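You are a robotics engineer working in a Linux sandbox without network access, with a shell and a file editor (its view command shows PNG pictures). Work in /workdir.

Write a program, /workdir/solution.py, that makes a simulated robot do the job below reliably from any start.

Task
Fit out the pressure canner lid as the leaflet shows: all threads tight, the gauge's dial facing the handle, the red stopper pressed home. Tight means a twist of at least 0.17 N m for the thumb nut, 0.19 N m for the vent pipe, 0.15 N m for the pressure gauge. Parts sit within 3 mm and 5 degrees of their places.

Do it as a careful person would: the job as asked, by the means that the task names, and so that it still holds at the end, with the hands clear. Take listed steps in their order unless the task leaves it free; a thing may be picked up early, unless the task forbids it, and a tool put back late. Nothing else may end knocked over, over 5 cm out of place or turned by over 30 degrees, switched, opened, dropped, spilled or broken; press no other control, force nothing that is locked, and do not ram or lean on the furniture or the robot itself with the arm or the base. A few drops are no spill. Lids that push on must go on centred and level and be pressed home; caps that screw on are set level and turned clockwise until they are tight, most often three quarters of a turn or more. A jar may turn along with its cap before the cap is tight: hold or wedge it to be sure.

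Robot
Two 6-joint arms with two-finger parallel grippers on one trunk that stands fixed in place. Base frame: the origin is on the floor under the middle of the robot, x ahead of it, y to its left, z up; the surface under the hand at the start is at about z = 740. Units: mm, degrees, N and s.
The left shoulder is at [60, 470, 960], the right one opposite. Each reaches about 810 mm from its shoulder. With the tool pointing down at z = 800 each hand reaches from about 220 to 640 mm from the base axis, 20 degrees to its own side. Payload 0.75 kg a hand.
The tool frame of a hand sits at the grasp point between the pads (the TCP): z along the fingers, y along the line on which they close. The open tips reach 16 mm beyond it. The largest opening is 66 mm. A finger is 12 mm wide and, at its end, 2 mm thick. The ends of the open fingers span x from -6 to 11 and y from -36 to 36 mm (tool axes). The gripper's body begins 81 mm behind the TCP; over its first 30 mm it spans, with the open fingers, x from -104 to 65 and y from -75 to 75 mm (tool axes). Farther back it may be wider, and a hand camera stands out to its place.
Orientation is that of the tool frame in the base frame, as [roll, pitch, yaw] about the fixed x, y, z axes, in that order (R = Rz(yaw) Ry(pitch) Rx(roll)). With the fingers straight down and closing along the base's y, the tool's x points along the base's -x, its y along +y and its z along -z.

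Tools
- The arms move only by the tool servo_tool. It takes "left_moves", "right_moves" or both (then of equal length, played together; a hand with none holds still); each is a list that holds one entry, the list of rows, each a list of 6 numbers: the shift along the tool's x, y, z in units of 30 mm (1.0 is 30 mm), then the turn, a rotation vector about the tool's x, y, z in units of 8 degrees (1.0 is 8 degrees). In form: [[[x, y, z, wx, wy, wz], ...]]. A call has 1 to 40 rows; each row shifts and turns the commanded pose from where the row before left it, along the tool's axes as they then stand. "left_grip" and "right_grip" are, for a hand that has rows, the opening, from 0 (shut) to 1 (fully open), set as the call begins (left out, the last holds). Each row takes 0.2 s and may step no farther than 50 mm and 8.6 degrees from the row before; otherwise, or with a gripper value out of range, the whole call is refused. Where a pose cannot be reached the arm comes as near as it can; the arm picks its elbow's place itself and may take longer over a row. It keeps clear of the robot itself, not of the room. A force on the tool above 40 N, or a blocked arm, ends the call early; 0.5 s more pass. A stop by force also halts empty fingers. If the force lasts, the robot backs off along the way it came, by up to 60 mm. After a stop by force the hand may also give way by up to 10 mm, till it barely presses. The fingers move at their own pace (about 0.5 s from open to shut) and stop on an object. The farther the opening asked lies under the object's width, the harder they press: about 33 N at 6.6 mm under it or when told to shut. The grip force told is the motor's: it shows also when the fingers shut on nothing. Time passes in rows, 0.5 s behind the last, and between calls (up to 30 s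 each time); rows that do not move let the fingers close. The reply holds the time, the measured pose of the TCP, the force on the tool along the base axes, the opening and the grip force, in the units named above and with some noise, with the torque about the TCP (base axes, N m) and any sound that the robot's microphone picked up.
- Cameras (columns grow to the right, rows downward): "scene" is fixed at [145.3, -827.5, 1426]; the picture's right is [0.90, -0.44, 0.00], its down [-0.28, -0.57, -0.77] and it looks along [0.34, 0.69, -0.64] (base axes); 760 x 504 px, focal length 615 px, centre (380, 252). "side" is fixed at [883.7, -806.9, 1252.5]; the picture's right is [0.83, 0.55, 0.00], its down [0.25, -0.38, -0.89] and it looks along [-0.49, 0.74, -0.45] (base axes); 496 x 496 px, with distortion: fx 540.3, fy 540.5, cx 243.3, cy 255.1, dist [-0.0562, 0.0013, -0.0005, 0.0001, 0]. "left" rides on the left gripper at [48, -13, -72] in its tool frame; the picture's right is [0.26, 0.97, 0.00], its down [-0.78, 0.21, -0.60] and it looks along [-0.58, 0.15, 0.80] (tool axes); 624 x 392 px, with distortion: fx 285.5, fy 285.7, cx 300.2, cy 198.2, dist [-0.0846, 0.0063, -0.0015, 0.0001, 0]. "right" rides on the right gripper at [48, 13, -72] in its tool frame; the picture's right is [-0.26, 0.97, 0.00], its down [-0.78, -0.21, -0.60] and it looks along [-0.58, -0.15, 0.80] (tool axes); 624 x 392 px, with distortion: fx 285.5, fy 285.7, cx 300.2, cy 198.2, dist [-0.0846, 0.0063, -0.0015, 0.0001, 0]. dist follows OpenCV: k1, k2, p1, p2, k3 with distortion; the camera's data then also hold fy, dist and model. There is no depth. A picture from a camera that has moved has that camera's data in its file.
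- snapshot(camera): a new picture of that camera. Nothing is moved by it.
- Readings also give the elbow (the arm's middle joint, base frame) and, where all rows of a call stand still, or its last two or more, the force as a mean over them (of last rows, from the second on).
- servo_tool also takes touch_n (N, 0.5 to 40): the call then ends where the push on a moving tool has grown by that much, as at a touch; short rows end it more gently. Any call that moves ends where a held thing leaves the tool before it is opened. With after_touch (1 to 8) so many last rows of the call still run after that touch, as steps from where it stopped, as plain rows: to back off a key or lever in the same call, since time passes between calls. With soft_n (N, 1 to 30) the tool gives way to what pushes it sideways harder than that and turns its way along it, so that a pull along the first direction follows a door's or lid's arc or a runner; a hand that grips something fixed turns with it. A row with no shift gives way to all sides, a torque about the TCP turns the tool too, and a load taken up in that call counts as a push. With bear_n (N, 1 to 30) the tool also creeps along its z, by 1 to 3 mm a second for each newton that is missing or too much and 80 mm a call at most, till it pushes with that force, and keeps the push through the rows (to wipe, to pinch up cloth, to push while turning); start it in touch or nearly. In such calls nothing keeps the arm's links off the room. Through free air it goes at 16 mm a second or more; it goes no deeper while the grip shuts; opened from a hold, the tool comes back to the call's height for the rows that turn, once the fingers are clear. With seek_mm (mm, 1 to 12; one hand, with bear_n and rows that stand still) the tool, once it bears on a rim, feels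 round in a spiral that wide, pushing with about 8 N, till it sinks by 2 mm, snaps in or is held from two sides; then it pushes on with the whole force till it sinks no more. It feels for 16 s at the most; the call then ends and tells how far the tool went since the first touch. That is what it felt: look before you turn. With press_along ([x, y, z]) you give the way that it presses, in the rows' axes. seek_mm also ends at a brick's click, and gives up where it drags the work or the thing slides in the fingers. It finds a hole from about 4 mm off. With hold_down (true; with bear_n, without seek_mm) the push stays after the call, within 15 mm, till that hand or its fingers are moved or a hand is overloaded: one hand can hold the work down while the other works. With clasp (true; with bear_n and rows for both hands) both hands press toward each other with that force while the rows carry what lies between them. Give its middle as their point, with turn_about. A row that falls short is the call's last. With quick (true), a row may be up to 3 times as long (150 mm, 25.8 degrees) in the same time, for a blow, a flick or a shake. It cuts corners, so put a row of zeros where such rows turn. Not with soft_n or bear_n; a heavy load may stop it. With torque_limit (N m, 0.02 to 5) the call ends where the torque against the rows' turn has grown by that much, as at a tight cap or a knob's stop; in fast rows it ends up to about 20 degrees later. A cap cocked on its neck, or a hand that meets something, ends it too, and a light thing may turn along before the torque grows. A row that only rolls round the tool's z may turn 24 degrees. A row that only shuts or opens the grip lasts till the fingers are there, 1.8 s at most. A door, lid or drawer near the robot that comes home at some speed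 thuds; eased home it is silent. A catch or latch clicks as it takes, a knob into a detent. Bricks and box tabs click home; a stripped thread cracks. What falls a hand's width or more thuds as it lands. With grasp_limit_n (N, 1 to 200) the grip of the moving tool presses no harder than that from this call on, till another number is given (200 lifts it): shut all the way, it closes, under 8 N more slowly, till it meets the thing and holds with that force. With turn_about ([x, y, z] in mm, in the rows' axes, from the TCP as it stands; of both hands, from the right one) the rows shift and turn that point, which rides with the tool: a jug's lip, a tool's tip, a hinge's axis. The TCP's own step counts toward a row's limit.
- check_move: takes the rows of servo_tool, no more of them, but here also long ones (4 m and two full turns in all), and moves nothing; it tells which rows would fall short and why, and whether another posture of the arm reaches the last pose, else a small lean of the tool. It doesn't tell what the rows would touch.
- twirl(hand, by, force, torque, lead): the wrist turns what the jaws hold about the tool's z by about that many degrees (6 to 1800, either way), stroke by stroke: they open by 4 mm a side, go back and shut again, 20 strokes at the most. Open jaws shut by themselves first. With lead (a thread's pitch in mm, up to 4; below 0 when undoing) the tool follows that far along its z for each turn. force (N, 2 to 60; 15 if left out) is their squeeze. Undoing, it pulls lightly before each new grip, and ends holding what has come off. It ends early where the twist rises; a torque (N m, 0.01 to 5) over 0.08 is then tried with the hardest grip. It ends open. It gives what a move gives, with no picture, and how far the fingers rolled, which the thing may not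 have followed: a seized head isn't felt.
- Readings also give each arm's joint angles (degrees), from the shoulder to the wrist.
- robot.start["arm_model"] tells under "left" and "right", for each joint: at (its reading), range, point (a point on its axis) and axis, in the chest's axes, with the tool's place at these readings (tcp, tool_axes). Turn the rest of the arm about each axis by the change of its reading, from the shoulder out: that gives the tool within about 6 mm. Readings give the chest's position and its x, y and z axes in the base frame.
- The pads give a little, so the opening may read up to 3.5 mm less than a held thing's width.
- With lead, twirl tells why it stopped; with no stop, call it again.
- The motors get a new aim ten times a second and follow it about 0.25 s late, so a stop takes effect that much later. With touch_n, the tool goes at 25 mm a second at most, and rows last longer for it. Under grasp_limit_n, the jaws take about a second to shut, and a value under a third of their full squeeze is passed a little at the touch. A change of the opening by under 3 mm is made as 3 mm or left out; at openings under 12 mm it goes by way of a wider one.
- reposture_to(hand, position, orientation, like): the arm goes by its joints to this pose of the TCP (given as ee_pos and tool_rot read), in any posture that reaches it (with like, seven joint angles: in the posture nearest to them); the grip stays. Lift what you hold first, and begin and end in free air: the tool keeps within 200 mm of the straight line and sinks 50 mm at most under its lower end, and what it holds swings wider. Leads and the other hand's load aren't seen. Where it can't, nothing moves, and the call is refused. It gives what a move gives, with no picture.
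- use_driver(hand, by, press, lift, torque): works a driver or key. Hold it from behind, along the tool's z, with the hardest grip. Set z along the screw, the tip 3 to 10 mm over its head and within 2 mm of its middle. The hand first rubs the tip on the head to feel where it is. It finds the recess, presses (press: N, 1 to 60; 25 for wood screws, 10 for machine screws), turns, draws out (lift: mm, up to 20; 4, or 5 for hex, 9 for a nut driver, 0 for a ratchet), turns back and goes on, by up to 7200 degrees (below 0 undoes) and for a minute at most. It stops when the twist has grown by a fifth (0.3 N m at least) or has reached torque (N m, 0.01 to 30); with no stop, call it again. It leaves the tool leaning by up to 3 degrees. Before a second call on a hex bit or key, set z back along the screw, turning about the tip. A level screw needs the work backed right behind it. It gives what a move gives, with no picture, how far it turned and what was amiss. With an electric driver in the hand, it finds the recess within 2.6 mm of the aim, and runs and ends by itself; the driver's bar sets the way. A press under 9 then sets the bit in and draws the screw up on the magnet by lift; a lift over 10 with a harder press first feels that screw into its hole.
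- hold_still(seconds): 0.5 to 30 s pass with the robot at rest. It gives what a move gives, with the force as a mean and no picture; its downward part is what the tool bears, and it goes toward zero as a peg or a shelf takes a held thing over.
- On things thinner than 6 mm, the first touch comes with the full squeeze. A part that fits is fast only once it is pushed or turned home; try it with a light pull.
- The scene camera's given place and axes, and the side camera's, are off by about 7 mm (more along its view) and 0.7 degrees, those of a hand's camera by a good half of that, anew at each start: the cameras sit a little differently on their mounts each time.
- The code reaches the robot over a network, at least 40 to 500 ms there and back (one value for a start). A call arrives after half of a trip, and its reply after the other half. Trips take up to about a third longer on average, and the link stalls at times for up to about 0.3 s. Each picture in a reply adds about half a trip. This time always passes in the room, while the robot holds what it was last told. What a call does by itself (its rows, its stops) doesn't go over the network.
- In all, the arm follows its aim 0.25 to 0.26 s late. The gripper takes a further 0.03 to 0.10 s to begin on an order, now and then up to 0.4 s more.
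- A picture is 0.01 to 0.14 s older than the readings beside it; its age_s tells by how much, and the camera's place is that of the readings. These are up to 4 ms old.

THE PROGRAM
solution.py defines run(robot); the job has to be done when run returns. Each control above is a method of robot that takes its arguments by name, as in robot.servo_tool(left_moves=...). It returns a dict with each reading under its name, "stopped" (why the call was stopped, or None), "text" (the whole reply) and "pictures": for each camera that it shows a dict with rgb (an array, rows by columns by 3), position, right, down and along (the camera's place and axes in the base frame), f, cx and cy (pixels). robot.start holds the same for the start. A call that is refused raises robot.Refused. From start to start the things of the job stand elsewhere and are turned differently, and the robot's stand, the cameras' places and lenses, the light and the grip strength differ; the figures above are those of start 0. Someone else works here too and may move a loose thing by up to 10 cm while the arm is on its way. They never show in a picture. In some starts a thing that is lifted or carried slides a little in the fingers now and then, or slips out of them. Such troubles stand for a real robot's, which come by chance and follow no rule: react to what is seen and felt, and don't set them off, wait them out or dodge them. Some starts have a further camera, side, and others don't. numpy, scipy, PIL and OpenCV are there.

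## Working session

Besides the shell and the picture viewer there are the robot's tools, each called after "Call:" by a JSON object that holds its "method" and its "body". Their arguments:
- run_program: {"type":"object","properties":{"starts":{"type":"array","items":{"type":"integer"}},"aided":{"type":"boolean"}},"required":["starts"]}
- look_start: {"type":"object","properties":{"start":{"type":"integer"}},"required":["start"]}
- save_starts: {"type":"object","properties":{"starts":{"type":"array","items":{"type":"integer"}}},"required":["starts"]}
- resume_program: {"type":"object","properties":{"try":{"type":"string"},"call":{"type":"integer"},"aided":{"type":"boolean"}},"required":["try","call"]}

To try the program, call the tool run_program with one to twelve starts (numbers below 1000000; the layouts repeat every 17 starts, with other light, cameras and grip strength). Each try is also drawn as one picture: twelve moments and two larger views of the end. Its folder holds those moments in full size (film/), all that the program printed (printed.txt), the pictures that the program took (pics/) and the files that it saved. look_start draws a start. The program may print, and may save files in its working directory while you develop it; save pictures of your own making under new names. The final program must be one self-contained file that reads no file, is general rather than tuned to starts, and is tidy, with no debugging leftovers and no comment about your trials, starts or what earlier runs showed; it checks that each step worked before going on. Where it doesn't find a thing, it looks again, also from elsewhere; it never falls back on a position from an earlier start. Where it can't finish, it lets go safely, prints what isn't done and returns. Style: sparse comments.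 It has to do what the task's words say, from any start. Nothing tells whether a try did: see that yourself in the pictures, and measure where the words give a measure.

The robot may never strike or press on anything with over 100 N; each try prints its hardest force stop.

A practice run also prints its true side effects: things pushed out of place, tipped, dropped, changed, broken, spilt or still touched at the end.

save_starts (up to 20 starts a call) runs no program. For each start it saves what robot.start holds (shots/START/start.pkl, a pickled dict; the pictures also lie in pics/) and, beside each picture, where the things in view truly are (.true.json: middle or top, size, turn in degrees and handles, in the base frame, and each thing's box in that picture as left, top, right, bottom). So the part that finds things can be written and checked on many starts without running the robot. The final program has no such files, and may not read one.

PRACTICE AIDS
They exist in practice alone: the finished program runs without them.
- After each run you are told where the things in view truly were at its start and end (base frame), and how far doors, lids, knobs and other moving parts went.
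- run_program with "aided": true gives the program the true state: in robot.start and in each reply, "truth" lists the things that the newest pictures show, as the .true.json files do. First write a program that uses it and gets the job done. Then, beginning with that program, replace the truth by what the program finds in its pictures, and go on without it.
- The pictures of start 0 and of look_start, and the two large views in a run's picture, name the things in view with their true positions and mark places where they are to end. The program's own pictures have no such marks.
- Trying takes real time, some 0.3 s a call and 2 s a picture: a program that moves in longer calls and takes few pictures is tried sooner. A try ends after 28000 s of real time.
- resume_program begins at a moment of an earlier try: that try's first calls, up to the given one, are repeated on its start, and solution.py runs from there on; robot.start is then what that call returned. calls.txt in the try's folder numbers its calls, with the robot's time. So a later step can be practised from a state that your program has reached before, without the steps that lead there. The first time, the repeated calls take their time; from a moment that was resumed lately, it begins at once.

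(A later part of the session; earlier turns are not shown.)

View /workdir/v/m.png

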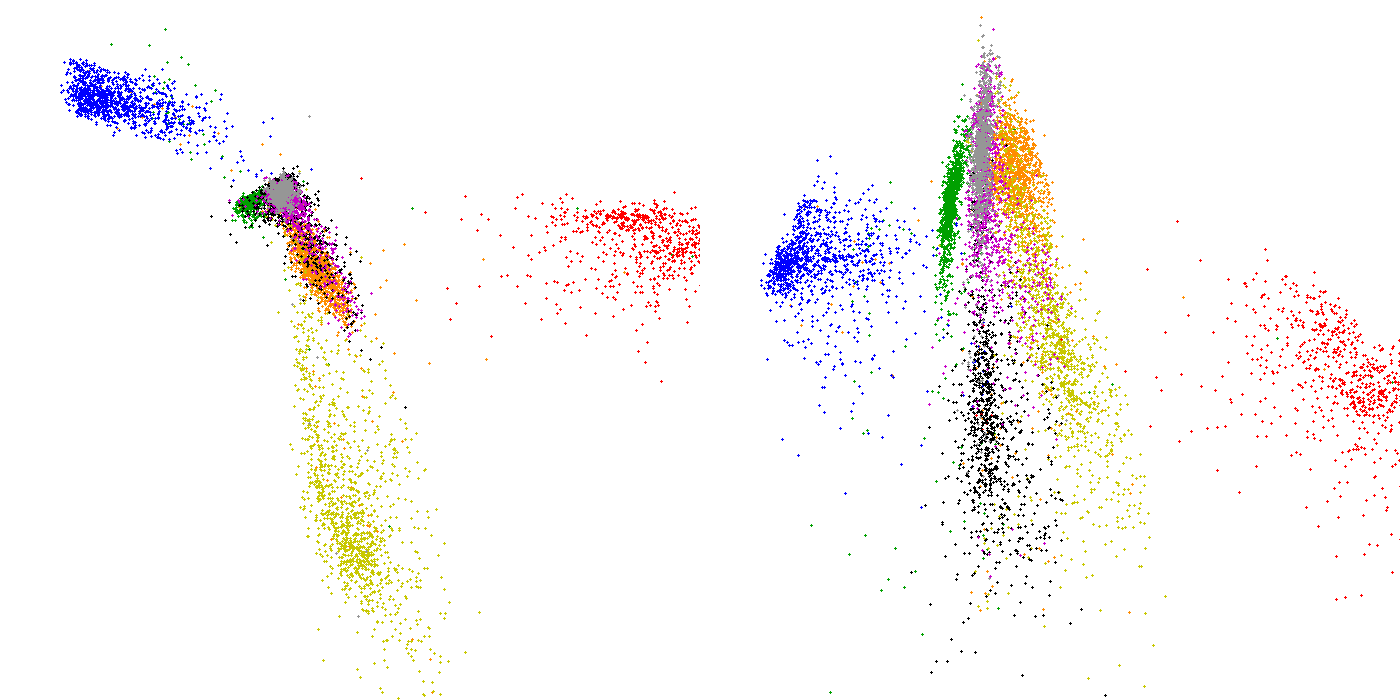

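```bash
cd /workdir && ls -la . src dev && cat src/a_base.py src/b_calib.py
```

```text
.:
total 72
drwxr-xr-x  9 agent agent  4096 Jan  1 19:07 .
drwxr-xr-x 22 root  root   4096 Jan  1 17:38 ..
drwxr-xr-x  3 agent agent  4096 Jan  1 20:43 dev
drwxr-xr-x  2 agent agent  4096 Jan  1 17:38 pics
drwxr-xr-x 32 agent agent  4096 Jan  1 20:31 runs
drwxr-xr-x 19 agent agent  4096 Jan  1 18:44 shots
-rw-r--r--  1 agent agent 34513 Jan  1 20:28 solution.py
drwxr-xr-x  2 agent agent  4096 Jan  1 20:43 src
drwxr-xr-x  3 agent agent  4096 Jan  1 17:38 start0
drwxr-xr-x  2 agent agent  4096 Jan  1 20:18 v

dev:
total 176
drwxr-xr-x 3 agent agent 4096 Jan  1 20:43 .
drwxr-xr-x 9 agent agent 4096 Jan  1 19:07 ..
-rw-r--r-- 1 agent agent 1416 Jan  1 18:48 base0.py
-rw-r--r-- 1 agent agent  533 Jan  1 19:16 cal_7.pkl
-rw-r--r-- 1 agent agent 1043 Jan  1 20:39 cal_all.py
-rw-r--r-- 1 agent agent  593 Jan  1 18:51 cam.py
drwxr-xr-x 2 agent agent 4096 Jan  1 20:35 data
-rw-r--r-- 1 agent agent 1546 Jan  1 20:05 e10.py
-rw-r--r-- 1 agent agent  571 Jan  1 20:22 e11.py
-rw-r--r-- 1 agent agent  797 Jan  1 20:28 e12.py
-rw-r--r-- 1 agent agent 2744 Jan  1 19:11 e5.py
-rw-r--r-- 1 agent agent 1826 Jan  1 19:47 e6.py
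-rw-r--r-- 1 agent agent  559 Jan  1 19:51 e7.py
-rw-r--r-- 1 agent agent  784 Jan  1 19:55 e8.py
-rw-r--r-- 1 agent agent  828 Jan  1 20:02 e9.py
-rw-r--r-- 1 agent agent 1973 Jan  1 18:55 fit1.py
-rw-r--r-- 1 agent agent 1207 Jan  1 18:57 kin.py
-rw-r--r-- 1 agent agent 5981 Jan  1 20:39 lib.py
-rwxr-xr-x 1 agent agent  131 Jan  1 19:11 mk.sh
-rw-r--r-- 1 agent agent  600 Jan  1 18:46 mont.py
-rwxr-xr-x 1 agent agent  208 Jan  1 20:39 par.sh
-rw-r--r-- 1 agent agent  821 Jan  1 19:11 rec.py
-rw-r--r-- 1 agent agent 4933 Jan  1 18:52 sfm.py
-rw-r--r-- 1 agent agent 1032 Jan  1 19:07 t1.py
-rw-r--r-- 1 agent agent 1007 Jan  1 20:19 t10.py
-rw-r--r-- 1 agent agent  769 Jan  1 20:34 t11.py
-rw-r--r-- 1 agent agent  895 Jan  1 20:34 t12.py
-rw-r--r-- 1 agent agent 1854 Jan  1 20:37 t13.py
-rw-r--r-- 1 agent agent 1907 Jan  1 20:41 t14.py
-rw-r--r-- 1 agent agent  810 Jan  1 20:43 t15.py
-rw-r--r-- 1 agent agent 2415 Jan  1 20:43 t16.py
-rw-r--r-- 1 agent agent 1011 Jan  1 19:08 t2.py
-rw-r--r-- 1 agent agent  645 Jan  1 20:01 t3.py
-rw-r--r-- 1 agent agent  796 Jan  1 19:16 t4.py
-rw-r--r-- 1 agent agent 2852 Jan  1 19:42 t5.py
-rw-r--r-- 1 agent agent 2841 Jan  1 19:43 t6.py
-rw-r--r-- 1 agent agent 1242 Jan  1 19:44 t7.py
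-rw-r--r-- 1 agent agent 1596 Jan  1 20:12 t8.py
-rw-r--r-- 1 agent agent 3267 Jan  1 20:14 t9.py
-rw-r--r-- 1 agent agent  509 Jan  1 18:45 truth.py
-rw-r--r-- 1 agent agent 4538 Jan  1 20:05 x.py

src:
total 48
drwxr-xr-x 2 agent agent  4096 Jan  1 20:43 .
drwxr-xr-x 9 agent agent  4096 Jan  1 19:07 ..
-rw-r--r-- 1 agent agent  5341 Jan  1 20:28 a_base.py
-rw-r--r-- 1 agent agent 10314 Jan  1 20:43 b_calib.py
-rw-r--r-- 1 agent agent  7320 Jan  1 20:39 c_arm.py
-rw-r--r-- 1 agent agent  7800 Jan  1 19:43 d_shapes.py
-rw-r--r-- 1 agent agent  2075 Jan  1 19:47 e_parts.py
"""Fits out a pressure canner lid with two arms. Lengths in mm, angles in degrees."""
import itertools

import cv2
import numpy as np
from scipy import ndimage, sparse
from scipy.spatial import ConvexHull
from scipy.spatial.transform import Rotation

HANDS = ('left', 'right')
EX, EY, EZ = np.eye(3)
TABLE_Z, BOARD_Z = 740.0, 750.0


class Trouble(Exception):
    """A step did not work."""


# ---------------------------------------------------------------- geometry

def unit(v):
    v = np.asarray(v, float)
    return v / np.maximum(np.linalg.norm(v, axis=-1, keepdims=True), 1e-12)


def norm(v):
    return float(np.linalg.norm(v))


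def cross(a, b):
    return np.array([a[1] * b[2] - a[2] * b[1], a[2] * b[0] - a[0] * b[2], a[0] * b[1] - a[1] * b[0]])


def skew(v):
    s = np.zeros(v.shape[:-1] + (3, 3))
    s[..., 2, 1], s[..., 0, 2], s[..., 1, 0] = v[..., 0], v[..., 1], v[..., 2]
    return s - np.swapaxes(s, -1, -2)


def rot(vector):
    return cv2.Rodrigues(np.radians(np.asarray(vector, float)))[0]


def rotvec(matrix):
    return Rotation.from_matrix(matrix).as_rotvec(degrees=True)


def wrap(angle, period=360.0):
    return (angle + period / 2) % period - period / 2


def heading(v):
    return float(np.degrees(np.arctan2(v[1], v[0])))


def bearing(angle):
    return np.array([np.cos(np.radians(angle)), np.sin(np.radians(angle)), 0.0])


def angle_between(a, b):
    return float(np.degrees(np.arccos(np.clip(unit(a) @ unit(b), -1, 1))))


def pose(position=(0, 0, 0), rotation=None):
    t = np.eye(4)
    t[:3, 3] = position
    if rotation is not None:
        t[:3, :3] = rotation
    return t


def inverse(t):
    return pose(-t[:3, :3].T @ t[:3, 3], t[:3, :3].T)


def apply(t, points):
    return np.asarray(points, float) @ t[:3, :3].T + t[:3, 3]


def shifted(t, by):
    return pose(by) @ t


def turned(t, vector, about):
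    return pose(about, rot(vector)) @ pose(-np.asarray(about, float)) @ t


def blend(a, b, share):
    turn = rotvec(b[:3, :3] @ a[:3, :3].T)
    return pose(a[:3, 3] + share * (b[:3, 3] - a[:3, 3]), rot(share * turn) @ a[:3, :3])


def turn_between(a, b):
    return norm(rotvec(a[:3, :3] @ b[:3, :3].T))


def frame_along(z, x=EX):
    """A rotation with this z axis and its x axis as near to x as can be."""
    z = unit(z)
    y = cross(z, x)
    y = unit(y if norm(y) > 1e-6 else cross(z, EY))
    return np.column_stack([cross(y, z), y, z])


def pointing_down(facing, lean=0.0):
    """Tool axes: the camera looks toward `facing`, and the fingers lean that way by `lean`."""
    return rot(facing * EZ) @ rot(-lean * EY) @ np.diag([-1.0, 1.0, -1.0])


# ---------------------------------------------------------------- kinematics

UPPER_ARM = np.array([59.55, 0.0, 300.0])
FOREARM, HAND_LENGTH = 300.0, 199.7
JOINT_LOW = np.array([-172.0, -100.0, 8.0, -150.0, 12.0, -171.0])
JOINT_HIGH = np.array([172.0, 68.0, 154.0, 150.0, 123.0, 171.0])


class Chain:
    """The six joints of one arm."""

    def __init__(self, hand):
        self.side = 1.0 if hand == 'left' else -1.0
        self.shoulder = np.array([60.0, 470.0 * self.side, 960.0])
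        roll = -self.side * EZ
        self.axes = np.array([roll, EY, EY, roll, EY, roll])
        self.links = np.array([0 * EZ, UPPER_ARM, 0 * EZ, FOREARM * EZ, 0 * EZ, HAND_LENGTH * EZ])

    def frames(self, q):
        """The tool's pose, and a point and the axis of each joint."""
        r, p, points, axes = np.eye(3), self.shoulder, [], []
        for angle, axis, link in zip(q, self.axes, self.links):
            points.append(p)
            axes.append(r @ axis)
            r = r @ rot(angle * axis)
            p = p + r @ link
        return pose(p, r), np.array(points), np.array(axes)

    def forward(self, q):
        return self.frames(q)[0]

    def solve(self, tool, stretch=False):
        """Joint angles for a pose, elbow up. Beyond the arm's length: None, or the stretched arm."""
        wrist = tool[:3, 3] - HAND_LENGTH * tool[:3, 2] - self.shoulder
        upper, span = norm(UPPER_ARM), norm(wrist)
        cosine = (span ** 2 - upper ** 2 - FOREARM ** 2) / (2 * upper * FOREARM)
        if abs(cosine) > 1 and not stretch:
            return None
        cosine = np.clip(cosine, -1, 1)
        bend, offset = np.arccos(cosine), np.arctan2(UPPER_ARM[0], UPPER_ARM[2])
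        lift = np.arctan2(norm(wrist[:2]), wrist[2]) - np.arctan2(FOREARM * np.sin(bend), upper + FOREARM * cosine)
        waist, shoulder, elbow = heading(wrist), np.degrees(lift - offset), np.degrees(bend + offset)
        r = (rot(waist * EZ) @ rot((shoulder + elbow) * EY)).T @ tool[:3, :3]
        forearm, pitch, roll = np.degrees(
            [np.arctan2(r[1, 2], r[0, 2]), np.arccos(np.clip(r[2, 2], -1, 1)), np.arctan2(r[2, 1], -r[2, 0])])
        return np.array([-self.side * waist, shoulder, elbow, -self.side * forearm, pitch, -self.side * roll])

    def gravity(self, q):
        """The joints' torques (N m) under the arm's own weight, roughly."""
        tool, points, axes = self.frames(q)
        masses = [(0.8, (points[1] + points[2]) / 2, 1), (0.8, (points[2] + points[4]) / 2, 2),
                  (0.9, points[4] + 75 * tool[:3, 2], 5)]
        return np.array([sum(cross(c - points[j], -9.8e-3 * m * EZ) @ axes[j] for m, c, last in masses if j <= last)
                         for j in range(6)])


# ---------------------------------------------------------------- cameras and calibration

CAMERA_MOUNT = {'left': pose([48.35, -12.85, -72.3], rot([-31.17, -23.98, 72.40])),
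                'right': pose([48.35, 12.85, -72.3], rot([-25.68, -33.38, 100.87]))}


class ArmModel:
    """Where an arm's tool and camera truly are, given its motor readings."""

    # joint offsets, joint sag per N m, shift and turn of the camera on its mount, shift of the shoulder
    SPREAD = np.array([1.5, 1, 1, 3, 3, 3, 1e-3, 0.02, 0.03, 0.1, 0.2, 1e-3, 5, 5, 5, 0.45, 0.45, 0.45, 2, 2, 2])

    def __init__(self, hand):
        self.hand, self.chain, self.values = hand, Chain(hand), np.zeros(len(self.SPREAD))
        self.camera_offset = np.zeros(3)

    def true_angles(self, q):
        return q + self.values[:6] + self.values[6:12] * self.chain.gravity(q)

    def tool(self, q):
        return shifted(self.chain.forward(self.true_angles(q)), self.values[18:])

    def mount(self):
        nominal = CAMERA_MOUNT[self.hand]
        return pose(nominal[:3, 3] + self.values[12:15], rot(self.values[15:18]) @ nominal[:3, :3])

    def motor_angles(self, tool):
        """The readings at which the tool is truly at this pose, or None."""
        q = self.chain.solve(shifted(tool, -self.values[18:]))
        return None if q is None else q - self.values[:6] - self.values[6:12] * self.chain.gravity(q)

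    def camera_slopes(self, q):
        """The camera's pose, and how it turns (rad) and shifts with each of the values."""
        tool, points, axes = self.chain.frames(self.true_angles(q))
        camera = tool @ self.mount()
        joints = np.radians(np.vstack([axes.T, np.cross(axes, camera[:3, 3] - points).T]))
        none = np.zeros((3, 3))
        mount = np.block([[none, np.radians(tool[:3, :3]), none], [tool[:3, :3], none, np.eye(3)]])
        return shifted(camera, self.values[18:]), np.hstack([joints, joints * self.chain.gravity(q), mount])


class View:
    """One picture of a hand's camera, with the readings that belong to it."""

    def __init__(self, picture, model, opening):
        self.rgb, self.model, self.opening = np.asarray(picture['rgb']), model, opening
        axes = Rotation.from_matrix(np.column_stack([picture[k] for k in ('right', 'down', 'along')])).as_matrix()
        self.given = pose(picture['position'], axes) @ inverse(CAMERA_MOUNT[model.hand])
        self.matrix = np.array([[picture['f'], 0, picture['cx']], [0, picture.get('fy', picture['f']), picture['cy']],
                                [0, 0, 1.0]])
        self.dist = np.array(picture.get('dist', np.zeros(5)), float)
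        self.shape = self.rgb.shape[:2]
        smooth = cv2.GaussianBlur(16 * np.sqrt(self.rgb.astype(np.float32)), (0, 0), 0.6)
        self.slope_x, self.slope_y = (cv2.Scharr(smooth, -1, dx, 1 - dx) / 32 for dx in (1, 0))
        self.faint = 4.0
        self.clear = np.full(self.shape, 255, np.uint8)
        self.update()

    def update(self):
        self.q = self.model.chain.solve(shifted(self.given, -self.model.camera_offset), True)
        self.tool = self.model.tool(self.q)
        self.camera = self.tool @ self.model.mount()
        self.eye = self.camera[:3, 3]

    def project(self, points):
        """Pixels of points; those behind the camera or far beside it land outside the picture."""
        local = (np.asarray(points, float) - self.eye) @ self.camera[:3, :3]
        depth = np.maximum(local[..., 2], 1e-3)
        x, y = local[..., 0] / depth, local[..., 1] / depth
        r2 = np.minimum(x * x + y * y, 4.0)
        k1, k2, p1, p2, k3 = self.dist
        gain = 1 + r2 * (k1 + r2 * (k2 + r2 * k3))
        xc, yc = np.clip(x, -2, 2), np.clip(y, -2, 2)
        u = x * gain + 2 * p1 * xc * yc + p2 * (r2 + 2 * xc * xc)
        v = y * gain + 2 * p2 * xc * yc + p1 * (r2 + 2 * yc * yc)
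        return np.clip(np.stack([u, v], -1) * np.diag(self.matrix)[:2] + self.matrix[:2, 2], -5e3, 5e3)

    def shows(self, pixels):
        column, row = np.rint(pixels[..., 0]).astype(int), np.rint(pixels[..., 1]).astype(int)
        inside = (column > 1) & (column < self.shape[1] - 2) & (row > 1) & (row < self.shape[0] - 2)
        return inside & (self.clear[row * inside, column * inside] > 0)

    def undistort(self, pixels):
        pixels = np.asarray(pixels, float).reshape(-1, 1, 2)
        return cv2.undistortPointsIter(pixels, self.matrix, self.dist, None, None, (3, 20, 1e-6))[:, 0]

    def rays(self, pixels):
        flat = self.undistort(pixels)
        return unit(np.column_stack([flat, np.ones(len(flat))]) @ self.camera[:3, :3].T)

    def on_level(self, pixels, z):
        rays = self.rays(pixels)
        return self.eye + rays * ((z - self.eye[2]) / np.minimum(rays[:, 2], -1e-3))[:, None]


def feature_tracks(views, masks):
    """Points seen in three views or more: rough places, and rows of (view, point, x, y)."""
    sift = cv2.SIFT_create(1200, contrastThreshold=0.015, enable_precise_upscale=True)
    found = []
    for view, mask in zip(views, masks):
        keys, marks = sift.detectAndCompute(cv2.cvtColor(view.rgb, cv2.COLOR_RGB2GRAY), mask.astype(np.uint8))
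        if len(keys) < 10:
            found.append(None)
            continue
        pixels, spot = np.unique(np.array([k.pt for k in keys]), axis=0, return_inverse=True)
        marks = np.sqrt(marks / marks.sum(1, keepdims=True))
        found.append((view.undistort(pixels), view.rays(pixels), spot.ravel(), marks))
    parent = {}

    def root(a):
        while parent.setdefault(a, a) != a:
            a = parent[a]
        return a

    for i, j in itertools.combinations([k for k, f in enumerate(found) if f], 2):
        (flat_i, rays_i, spot_i, marks_i), (flat_j, rays_j, spot_j, marks_j) = found[i], found[j]
        plane = unit(np.cross(views[i].eye - views[j].eye, rays_i[spot_i]))
        alike = (marks_i @ marks_j.T) * (np.abs(plane @ rays_j[spot_j].T) < 0.2)
        rows, best = np.arange(len(alike)), alike.argmax(1)
        first, mutual = alike[rows, best], alike.argmax(0)[best] == rows
        alike[rows, best] = 0
        good = mutual & (1 - first < 0.6 * (1 - alike.max(1)))
        a, b = spot_i[good], spot_j[best[good]]
        if len(a) < 14:
            continue
        _, keep = cv2.findEssentialMat(flat_i[a], flat_j[b], np.eye(3), cv2.RANSAC, 0.99, 0.003, 300)
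        if keep is not None and keep.sum() >= max(12, 0.3 * len(a)):
            for m, n in zip(a[keep[:, 0] > 0], b[keep[:, 0] > 0]):
                parent[root((i, m))] = root((j, n))
    tracks = {}
    for node in list(parent):
        tracks.setdefault(root(node), []).append(node)
    points, seen = [], []
    for track in tracks.values():
        if len(track) < 3 or len({i for i, _ in track}) < len(track):
            continue
        rays, eyes = np.array([found[i][1][m] for i, m in track]), np.array([views[i].eye for i, _ in track])
        across = np.eye(3) - rays[:, :, None] * rays[:, None]
        if np.linalg.eigvalsh(across.mean(0))[0] < 0.004:
            continue
        point = np.linalg.solve(across.sum(0), np.einsum('nij,nj->i', across, eyes))
        if ((point - eyes) * rays).sum(1).min() > 80:
            seen += [(i, len(points), *found[i][0][m]) for i, m in track]
            points.append(point)
    return np.array(points), np.array(seen)


def adjust(views, points, seen, rounds=22):
    """Fits both arm models and the points to the sightings. Returns the points and each sighting's miss (px)."""
    models = list(dict.fromkeys(v.model for v in views))
    size, count = len(ArmModel.SPREAD), len(views)
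    which, point = seen[:, 0].astype(int), seen[:, 1].astype(int)
    play = np.zeros((count, 6))
    stiffness = 1 / np.r_[np.tile(ArmModel.SPREAD, len(models)), np.tile([4e-4] * 3 + [0.15] * 3, count)] ** 2
    focal, rows = views[0].matrix[0, 0], np.repeat(np.arange(2 * len(seen)), 9)
    columns = np.repeat(np.hstack([6 * which[:, None] + np.arange(6), 6 * count + 3 * point[:, None] + np.arange(3)]), 2, 0)
    for step in range(rounds):
        slopes = np.hstack([np.zeros((6 * count, size * len(models))), np.eye(6 * count)])
        cameras = np.zeros((count, 4, 4))
        for i, view in enumerate(views):
            k = size * models.index(view.model)
            camera, slopes[6 * i:6 * i + 6, k:k + size] = view.model.camera_slopes(view.q)
            cameras[i] = pose(camera[:3, 3] + play[i, 3:], rot(np.degrees(play[i, :3])) @ camera[:3, :3])
        offset, back = points[point] - cameras[which, :3, 3], cameras[which, :3, :3].transpose(0, 2, 1)
        local = np.einsum('nij,nj->ni', back, offset)
        depth = np.maximum(local[:, 2:], 20)
        miss = focal * (local[:, :2] / depth - seen[:, 2:])
        length = np.linalg.norm(miss, axis=1)
        weight = 1 / (0.4 * np.sqrt(1 + (length / max(0.5, 12 * 0.75 ** step)) ** 2))
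        lens = np.concatenate([np.eye(2) / depth[:, :, None], -(local[:, :2] / depth ** 2)[:, :, None]], 2)
        by_point = focal * weight[:, None, None] * lens @ back
        blocks = np.concatenate([by_point @ skew(offset), -by_point, by_point], 2)
        jacobian = sparse.csr_matrix((blocks.ravel(), (rows, columns.ravel())))
        by_camera, by_points = jacobian[:, :6 * count], jacobian[:, 6 * count:]
        own = np.tile(1e-5 * np.eye(3), (len(points), 1, 1))
        np.add.at(own, point, by_point.transpose(0, 2, 1) @ by_point)
        own = sparse.bsr_matrix((np.linalg.inv(own), np.arange(len(points)), np.arange(len(points) + 1)))
        shared, residual = by_camera.T @ by_points, (miss * weight[:, None]).ravel()
        pull = by_points.T @ residual
        normal = slopes.T @ (by_camera.T @ by_camera - shared @ own @ shared.T).toarray() @ slopes + np.diag(stiffness)
        drift = np.r_[np.ravel([m.values for m in models]), play.ravel()]
        change = -np.linalg.solve(normal, slopes.T @ (by_camera.T @ residual - shared @ (own @ pull)) + stiffness * drift)
        points = points - (own @ (pull + shared.T @ (slopes @ change))).reshape(-1, 3)
        for k, model in enumerate(models):
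            model.values = model.values + change[size * k:size * (k + 1)]
        play += change[size * len(models):].reshape(-1, 6)
    for view in views:
        view.update()
    return points, length, play, np.linalg.inv(normal)
```

```bash
cd /workdir && cat src/c_arm.py src/d_shapes.py src/e_parts.py
```

```text
# ---------------------------------------------------------------- moving an arm

FULL_OPENING = 66.0
STIFFNESS = np.array([0.75, 4.6, 4.0, 0.18, 0.65, 0.18])
SMALLEST_STEP = np.array([0.03, 0.06, 0.12, 0.08, 0.1, 0.2])


class Stopped(Trouble):
    """The robot ended a move early."""


class Friction:
    """How far each joint's aim must lead it: the middle and half-width of its dead band, learnt on the way."""

    def __init__(self, chain):
        self.chain = chain
        self.band = np.array([[0, 0.12], [0.55, 0.4], [0.1, 0.42], [0, 0.15], [-0.1, 0.25], [0, 0.22]])
        self.doubt = np.tile(np.diag([0.5, 0.3]), (6, 1, 1))

    def lead(self, q, way):
        lead = self.band[:, 0] + way * self.band[:, 1]
        lead[1] += (0.06 * way[1] - 0.13) * self.chain.gravity(q)[1]
        return lead

    def travelled(self, distance):
        self.doubt[:, 0, 0] = np.minimum(self.doubt[:, 0, 0] + 0.02 + (distance / 300) ** 2, 1.0)
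        self.doubt[:, 1, 1] = np.minimum(self.doubt[:, 1, 1] + 0.004 + (distance / 1200) ** 2, 0.3)

    def learn(self, q, way, lag):
        surprise = np.clip(lag - self.lead(q, way), -0.7, 0.7)
        for j in np.flatnonzero(way):
            seen = np.array([1.0, way[j]])
            gain = self.doubt[j] @ seen / (seen @ self.doubt[j] @ seen + 1)
            self.band[j] += gain * surprise[j]
            self.doubt[j] -= np.outer(gain, seen @ self.doubt[j])
        self.band[:, 1] = np.maximum(self.band[:, 1], 0.04)


class Arm:
    """Moves one arm to true poses."""

    def __init__(self, robot, hand):
        self.robot, self.hand, self.model = robot, hand, ArmModel(hand)
        self.chain, self.side = self.model.chain, self.model.chain.side
        self.friction = Friction(self.chain)
        self.read(robot.start)
        self.aim, self.aim_known = self.q.copy(), False

    def read(self, reply):
        axes = Rotation.from_euler('xyz', reply[self.hand + '_tool_rot'], degrees=True).as_matrix()
        self.q = self.chain.solve(pose(reply[self.hand + '_ee_pos'], axes), True)
        self.opening, self.reply = float(reply[self.hand + '_grip_width']), reply
        self.force, self.torque = (np.array(reply[self.hand + name]) for name in ('_ft_force', '_ft_torque'))

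    @property
    def tool(self):
        return self.model.tool(self.q)

    def look(self):
        reply = self.robot.snapshot(camera=self.hand)
        view = View(reply['pictures'][self.hand], self.model, self.opening)
        self.q = view.q
        return view

    def send(self, aims, opening=None, **options):
        """Plays the joints' aims as rows."""
        rows, last = [], self.chain.forward(self.aim)
        for aim in aims:
            goal = self.chain.forward(aim)
            step = inverse(last) @ goal
            shift, turn = norm(step[:3, 3]), rotvec(step[:3, :3])
            parts = int(max(shift / 49, norm(turn) / (23.5 if shift + norm(turn[:2]) < 1e-6 else 8.5))) + 1
            for target in [blend(last, goal, (k + 1) / parts) for k in range(parts)]:
                step, last = inverse(last) @ target, target
                rows.append(np.r_[step[:3, 3] / 30, rotvec(step[:3, :3]) / 8].round(9).tolist())
        if opening is not None:
            options[self.hand + '_grip'] = float(np.clip(opening / FULL_OPENING, 0, 1))
        for k in range(0, len(rows), 40):
            self.read(self.robot.servo_tool(**{self.hand + '_moves': [rows[k:k + 40]]}, **options))
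            if self.reply['stopped']:
                self.aim, self.aim_known = self.q.copy(), False
                raise Stopped(self.reply['stopped'])
        self.aim = np.array(aims[-1])

    def anchor(self):
        """In free air: sets the commanded pose, which a stop leaves uncertain."""
        aim = self.resting()
        goal = self.chain.forward(aim)
        try:
            self.read(self.robot.reposture_to(
                hand=self.hand, position=goal[:3, 3].tolist(), like=np.insert(aim, 2, 0).tolist(),
                orientation=Rotation.from_matrix(goal[:3, :3]).as_euler('xyz', degrees=True).tolist()))
        except self.robot.Refused:
            return
        self.aim, self.aim_known = aim, not self.reply['stopped']

    def resting(self):
        return self.q + self.friction.lead(self.q, np.zeros(6))

    def follow(self, path, opening=None, free=True, rest=0, **options):
        """Runs through joint angles, one a row. Joints that need not move are left slack."""
        aims, start = [], self.tool
        last, way, run = self.q, np.zeros(6), np.zeros(6)
        for q in np.array(path):
            step = q - last
            moving = np.abs(step) > SMALLEST_STEP * np.where(np.sign(step) == way, 0, 1)
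            run = np.where(moving, np.where(np.sign(step) == way, run, 0) + np.abs(step), run)
            way, last = np.where(moving, np.sign(step), way), np.where(moving, q, last)
            aims.append(last + self.friction.lead(last, way))
        self.send(aims + aims[-1:] * rest, opening, **options)
        self.friction.travelled(norm(self.tool[:3, 3] - start[:3, 3]))
        if free and self.aim_known:
            self.friction.learn(last, way * (run > 0.4) * (np.abs(step) < 2.5 + 3 * rest), self.aim - self.q)

    def line(self, goal, pace=25.0, start=None):
        """Joint angles along a straight way of the tool."""
        start = self.tool if start is None else start
        step = inverse(start) @ goal
        parts = int(max(norm(step[:3, 3]) / pace, norm(rotvec(step[:3, :3])) / min(pace / 2, 7.5))) + 1
        path = [self.model.motor_angles(blend(start, goal, (k + 1) / parts)) for k in range(parts)]
        if any(q is None for q in path):
            raise Trouble('a pose is beyond the reach of the %s arm' % self.hand)
        return path

    def sweep(self, goal, pace=45.0, start=None):
        """Joint angles along a straight way of the joints."""
        start = self.q if start is None else start
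        tools = [self.chain.forward(start + (goal - start) * share) for share in np.linspace(0, 1, 7)]
        steps = [inverse(a) @ b for a, b in zip(tools, tools[1:])]
        parts = int(6 * max(max(norm(s[:3, 3]) / pace, norm(rotvec(s[:3, :3])) / 7.8) for s in steps)) + 1
        return [start + (goal - start) * (k + 1) / parts for k in range(parts)]

    def move(self, goal, pace=25.0, opening=None, free=True, rest=0):
        self.follow(self.line(goal, pace), opening, free, rest)

    def settle(self, goal, point=(0, 0, 0), within=0.8, height=2.0, tries=4):
        """Corrects until a point of the tool is where the goal has it."""
        for _ in range(tries):
            miss = apply(goal, point) - apply(self.tool, point)
            if norm(miss[:2]) < within and abs(miss[2]) < height and turn_between(goal, self.tool) < 1.5:
                return True
            self.move(goal, rest=1)
        return False

    def grip(self, opening, force=200.0):
        self.send([self.aim], opening, grasp_limit_n=force)
        return self.opening

    def relax(self):
        self.send([self.resting()])

    def roll(self, angle, pace=23.0):
        """Turns the wrist clockwise, as seen from behind the hand."""
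        parts = int(abs(angle) / pace) + 1
        self.send([self.aim - self.side * angle * (k + 1) / parts * np.eye(6)[5] for k in range(parts)])


# ---------------------------------------------------------------- shapes, and fitting them to pictures

class Solid:
    """A convex piece: its planes, and points along its edges with the two faces that meet there."""

    def __init__(self, corners, tone=None, spacing=2.0):
        hull = ConvexHull(corners)
        self.corners, self.tone = hull.points[hull.vertices], tone
        self.planes = np.unique(hull.equations.round(5), axis=0)
        normals, edges = hull.equations[:, :3], []
        for face, k in itertools.product(range(len(normals)), range(3)):
            other = hull.neighbors[face, k]
            if other > face and normals[face] @ normals[other] < 0.99999:
                a, b = hull.points[np.delete(hull.simplices[face], k)]
                count = max(1, round(norm(b - a) / spacing))
                edges += [(a + (b - a) * (n + 0.5) / count, b - a, normals[face], normals[other]) for n in range(count)]
        self.points, tangents, self.first, self.second = np.array(edges).transpose(1, 0, 2)
        self.tangents, self.sharp = unit(tangents), (self.first * self.second).sum(1) < 0.8

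    def depth(self, points):
        """How far points lie inside; below zero, at least that far outside."""
        return -(points @ self.planes[:, :3].T + self.planes[:, 3]).max(-1)

    def hides(self, eye, points):
        start = self.planes[:, :3] @ eye + self.planes[:, 3] + 0.02
        end = points @ self.planes[:, :3].T + self.planes[:, 3] + 0.02
        crossing = start / np.where(start == end, 1e-9, start - end)
        enter = np.where(start >= end, crossing, 0).max(1)
        return enter < np.where(start < end, crossing, 1).min(1).clip(max=1) - 0.002


def lathed(profile, tone=None, place=np.eye(4), sides=32, spacing=2.0):
    """A solid turned about z from pairs of radius and height."""
    ring = np.array([bearing(360 * k / sides) for k in range(sides)]) * (1 + (np.pi / sides) ** 2 / 2)
    return Solid(apply(place, np.vstack([radius * ring + z * EZ for radius, z in profile])), tone, spacing)


def rod(radius, low, high, tone=None, at=(0, 0), **options):
    return lathed([(radius, low), (radius, high)], tone, pose([*at, 0]), **options)


def block(x, y, z, tone=None, spacing=2.0):
    return Solid(np.array(list(itertools.product(x, y, z)), float), tone, spacing)


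def outline(shape, eye):
    """The edges of a shape that show from the eye: points, tangents, outward normals on a contour, and whose they are."""
    found = []
    for k, solid in enumerate(shape):
        toward = eye - solid.points
        first, second = (toward * solid.first).sum(1), (toward * solid.second).sum(1)
        contour = (first > 0) != (second > 0)
        shown = contour | (solid.sharp & (first > 0))
        outward = unit(solid.first + solid.second) * contour[:, None]
        found.append(np.column_stack([solid.points, solid.tangents, outward, np.full(len(shown), k)])[shown])
    found = np.vstack(found)
    for k, solid in enumerate(shape):
        found = found[~solid.hides(eye, found[:, :3]) | (found[:, 9] == k)]
    return found[:, :3], found[:, 3:6], found[:, 6:9], found[:, 9].astype(int)


def sample(image, pixels):
    pixels = np.asarray(pixels, np.float32)
    if pixels.ndim == 2:
        return sample(image, pixels[:, None])[:, 0]
    return cv2.remap(image, pixels, None, cv2.INTER_LINEAR)


def edge_strength(view, pixels, normals, steps):
    at = pixels[:, None] + steps[:, None] * normals[:, None]
    gx, gy = sample(view.slope_x, at), sample(view.slope_y, at)
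    nx, ny = normals[:, :1, None], normals[:, 1:, None]
    return np.sqrt(np.maximum(((gx * nx + gy * ny) ** 2 - (gx * ny - gy * nx) ** 2).sum(2), 0))


def edge_misses(shape, place, view, reach):
    """For each edge point in view: where it is, how its pixel moves across the edge, how far the nearest
    edge in the picture lies, and how clear that is."""
    points, tangents, outward, owner = outline(shape, apply(inverse(place), view.eye))
    points, tangents = apply(place, points), tangents @ place[:3, :3].T
    pixels = view.project(points)
    keep = view.shows(pixels)
    if keep.sum() < 4:
        return np.zeros((0, 3)), np.zeros((0, 3)), np.zeros(0), np.zeros(0), np.zeros(0, int)
    points, tangents, pixels, owner = points[keep], tangents[keep], pixels[keep], owner[keep]
    slopes = (view.project(points[:, None] + 0.1 * np.eye(3)) - pixels[:, None]) / 0.1
    along = np.einsum('ni,nij->nj', tangents, slopes)
    normals = unit(along[:, ::-1] * [1, -1])
    steps = np.arange(-np.ceil(reach) - 1, np.ceil(reach) + 1.1, 1.0)
    strength = edge_strength(view, pixels, normals, steps)
    before, middle, after = strength[:, :-2], strength[:, 1:-1], strength[:, 2:]
    offsets = steps[1:-1] + 0.5 * (before - after) / np.minimum(before - 2 * middle + after, -1e-3)
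    clear = middle ** 2 / (middle ** 2 + view.faint ** 2) * ((middle >= before) & (middle > after))
    best = (clear * np.exp(-(offsets / reach) ** 2)).argmax(1)
    rows = np.arange(len(best))
    return (points, np.einsum('nij,nj->ni', slopes, normals), np.clip(offsets[rows, best], -20, 20),
            clear[rows, best], owner)


def fit(shape, place, views, spread=(20, 20, 20, 20, 20, 20), reaches=(8, 6, 4, 3, 2, 2, 1.5), axes=np.eye(3)):
    """Moves a shape onto the edges in the views; spread is how far it may shift and turn on the given axes.
    Returns the pose, the share of its edges that were found, and the covariance."""
    start, frame = place, np.kron(np.eye(2), axes)
    prior = frame @ np.diag(1 / np.square(spread)) @ frame.T
    for reach in reaches:
        found = [edge_misses(shape, place, view, reach) for view in views]
        points, slopes, misses, clear, _ = (np.concatenate(part) for part in zip(*found))
        if len(points) < 8:
            return start, 0.0, np.linalg.inv(prior)
        jacobian = np.hstack([slopes, np.radians(np.cross(points - place[:3, 3], slopes))])
        drift = np.r_[place[:3, 3] - start[:3, 3], rotvec(place[:3, :3] @ start[:3, :3].T)]
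        step = np.zeros(6)
        for scale in (reach, reach / 2, reach / 3):
            weights = 0.5 * clear / (1 + ((misses - jacobian @ step) / scale) ** 2) ** 2
            normal = jacobian.T @ (weights[:, None] * jacobian) + prior
            step = np.linalg.solve(normal, jacobian.T @ (weights * misses) - prior @ drift)
        place = pose(place[:3, 3] + step[:3], rot(step[3:]) @ place[:3, :3])
    return place, float((clear * np.exp(-(misses - jacobian @ step) ** 2 / 2)).mean()), np.linalg.inv(normal)


def finger(side, opening):
    inner, outer = (lambda z: 0.096 * (15.7 - z)), (lambda z: 3.3 + 0.306 * (15.7 - z))
    bulge = [(22.4 + 7.4 * np.cos(a), -52.2 + 7.4 * np.sin(a)) for a in np.radians(np.arange(-90, 61, 15))]
    outlines = [[(-3, 15.7), (7.7, 15.7), (25.9, -60), (-15.1, -60)], bulge + [(-15.1, -60), (19, -39)],
                [(-15.1, -60), (20, -60), (20, -81), (-18, -81)]]
    return [Solid([(x, side * (opening / 2 + y), z) for x, z in corners for y in (inner(z), outer(max(z, -60)))], 'dark')
            for corners in outlines]


def paint(view, shape, place, grow=0):
    """The pixels that a shape covers."""
    mask = np.zeros(view.shape, np.uint8)
    for solid in shape:
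        points = apply(place, np.vstack([solid.corners, solid.points]))
        points = points[(points - view.eye) @ view.camera[:3, 2] > 8]
        if len(points) > 2:
            cv2.fillConvexPoly(mask, cv2.convexHull(np.rint(8 * view.project(points)).astype(np.int32)), 255, shift=3)
    return cv2.dilate(mask, cv2.getStructuringElement(cv2.MORPH_ELLIPSE, (2 * grow + 1,) * 2)) if grow else mask


def mask_fingers(view, grow=4):
    view.clear = 255 - paint(view, finger(1, view.opening) + finger(-1, view.opening), view.tool, grow)


# ---------------------------------------------------------------- the lid and its parts

# Each part's frame has its origin at the middle of its foot and z up, as it stands when fitted.
# The lid's x axis points to the gauge's port.
LID_RADIUS, LID_TOP = 135.0, 36.3
STUDS = [np.array([0.0, 58.0, 80.0]), np.array([0.0, -58.0, 80.0])]
GAUGE_PORT, VENT_PORT = np.array([76.0, 0.0, 55.5]), np.array([-72.0, 30.0, 55.5])
SAFETY_PORT = np.array([-66.0, -50.0, 46.0])
BOSS_TOP = 43.0


def mouth(radius, z, at=(0, 0)):
    return rod(radius, z - 0.06, z + 0.06, 'hole', at, sides=20)


def port(at):
    return [rod(13.5, LID_TOP, BOSS_TOP, 'steel', at[:2]),
            lathed([(4.7, BOSS_TOP), (4.7, at[2] - 1), (4.0, at[2])], 'brass', pose([*at[:2], 0]), 20, 1.0)]


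LID = [rod(LID_RADIUS, 0, 9, 'steel', sides=90, spacing=10),
       lathed([(127, 9), (108, LID_TOP)], 'steel', sides=90, spacing=50),
       rod(12.9, LID_TOP, SAFETY_PORT[2], 'steel', SAFETY_PORT[:2]), mouth(5.8, SAFETY_PORT[2], SAFETY_PORT[:2]),
       *port(GAUGE_PORT), *port(VENT_PORT), *(rod(2.8, LID_TOP, s[2], 'steel', s[:2], sides=16) for s in STUDS)]
SHAPES = {
    'handle': [block((-10.5, 10.5), (-49, 49), (24, 32), 'dark', 4.0), *(rod(12, 0, 34, 'dark', s[:2]) for s in STUDS),
               *(mouth(3.3, 34, s[:2]) for s in STUDS)],
    'nut': [rod(12.2, 0, 13.4, 'brass'), rod(11.2, 13.4, 16, 'brass'), mouth(3.6, 0)],
    'washer': [rod(12.5, 0, 4, 'blue'), mouth(5.3, 0), mouth(5.3, 4)],
    'pipe': [rod(12.3, 0, 14.4, 'steel'), rod(4, 14.4, 43.5, 'steel', sides=20), mouth(6.0, 0)],
    'gauge': [lathed([(26, -11), (28, -9), (28, 9), (26, 11)], 'steel', pose([0, 0, 46], rot(90 * EY)), 48, 4.0),
              lathed([(11.1, 0), (11.1, 14.6), (5.4, 20.3)], 'brass'), mouth(6.0, 0)],
    'stopper': [lathed([(10.3, 8), (10.3, 16.2), (5, 18)], 'red'), rod(5.3, 0, 8, 'red', sides=20)],
    'regulator': [rod(18.9, 0, 5, 'steel'), rod(9.4, 5, 28, 'steel'), lathed([(9, 28), (9, 42.5), (7, 46)], 'dark')],
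    'ring': [rod(21, 0, 10, 'brass', sides=48), mouth(10.6, 0), mouth(10.6, 10)]}
```

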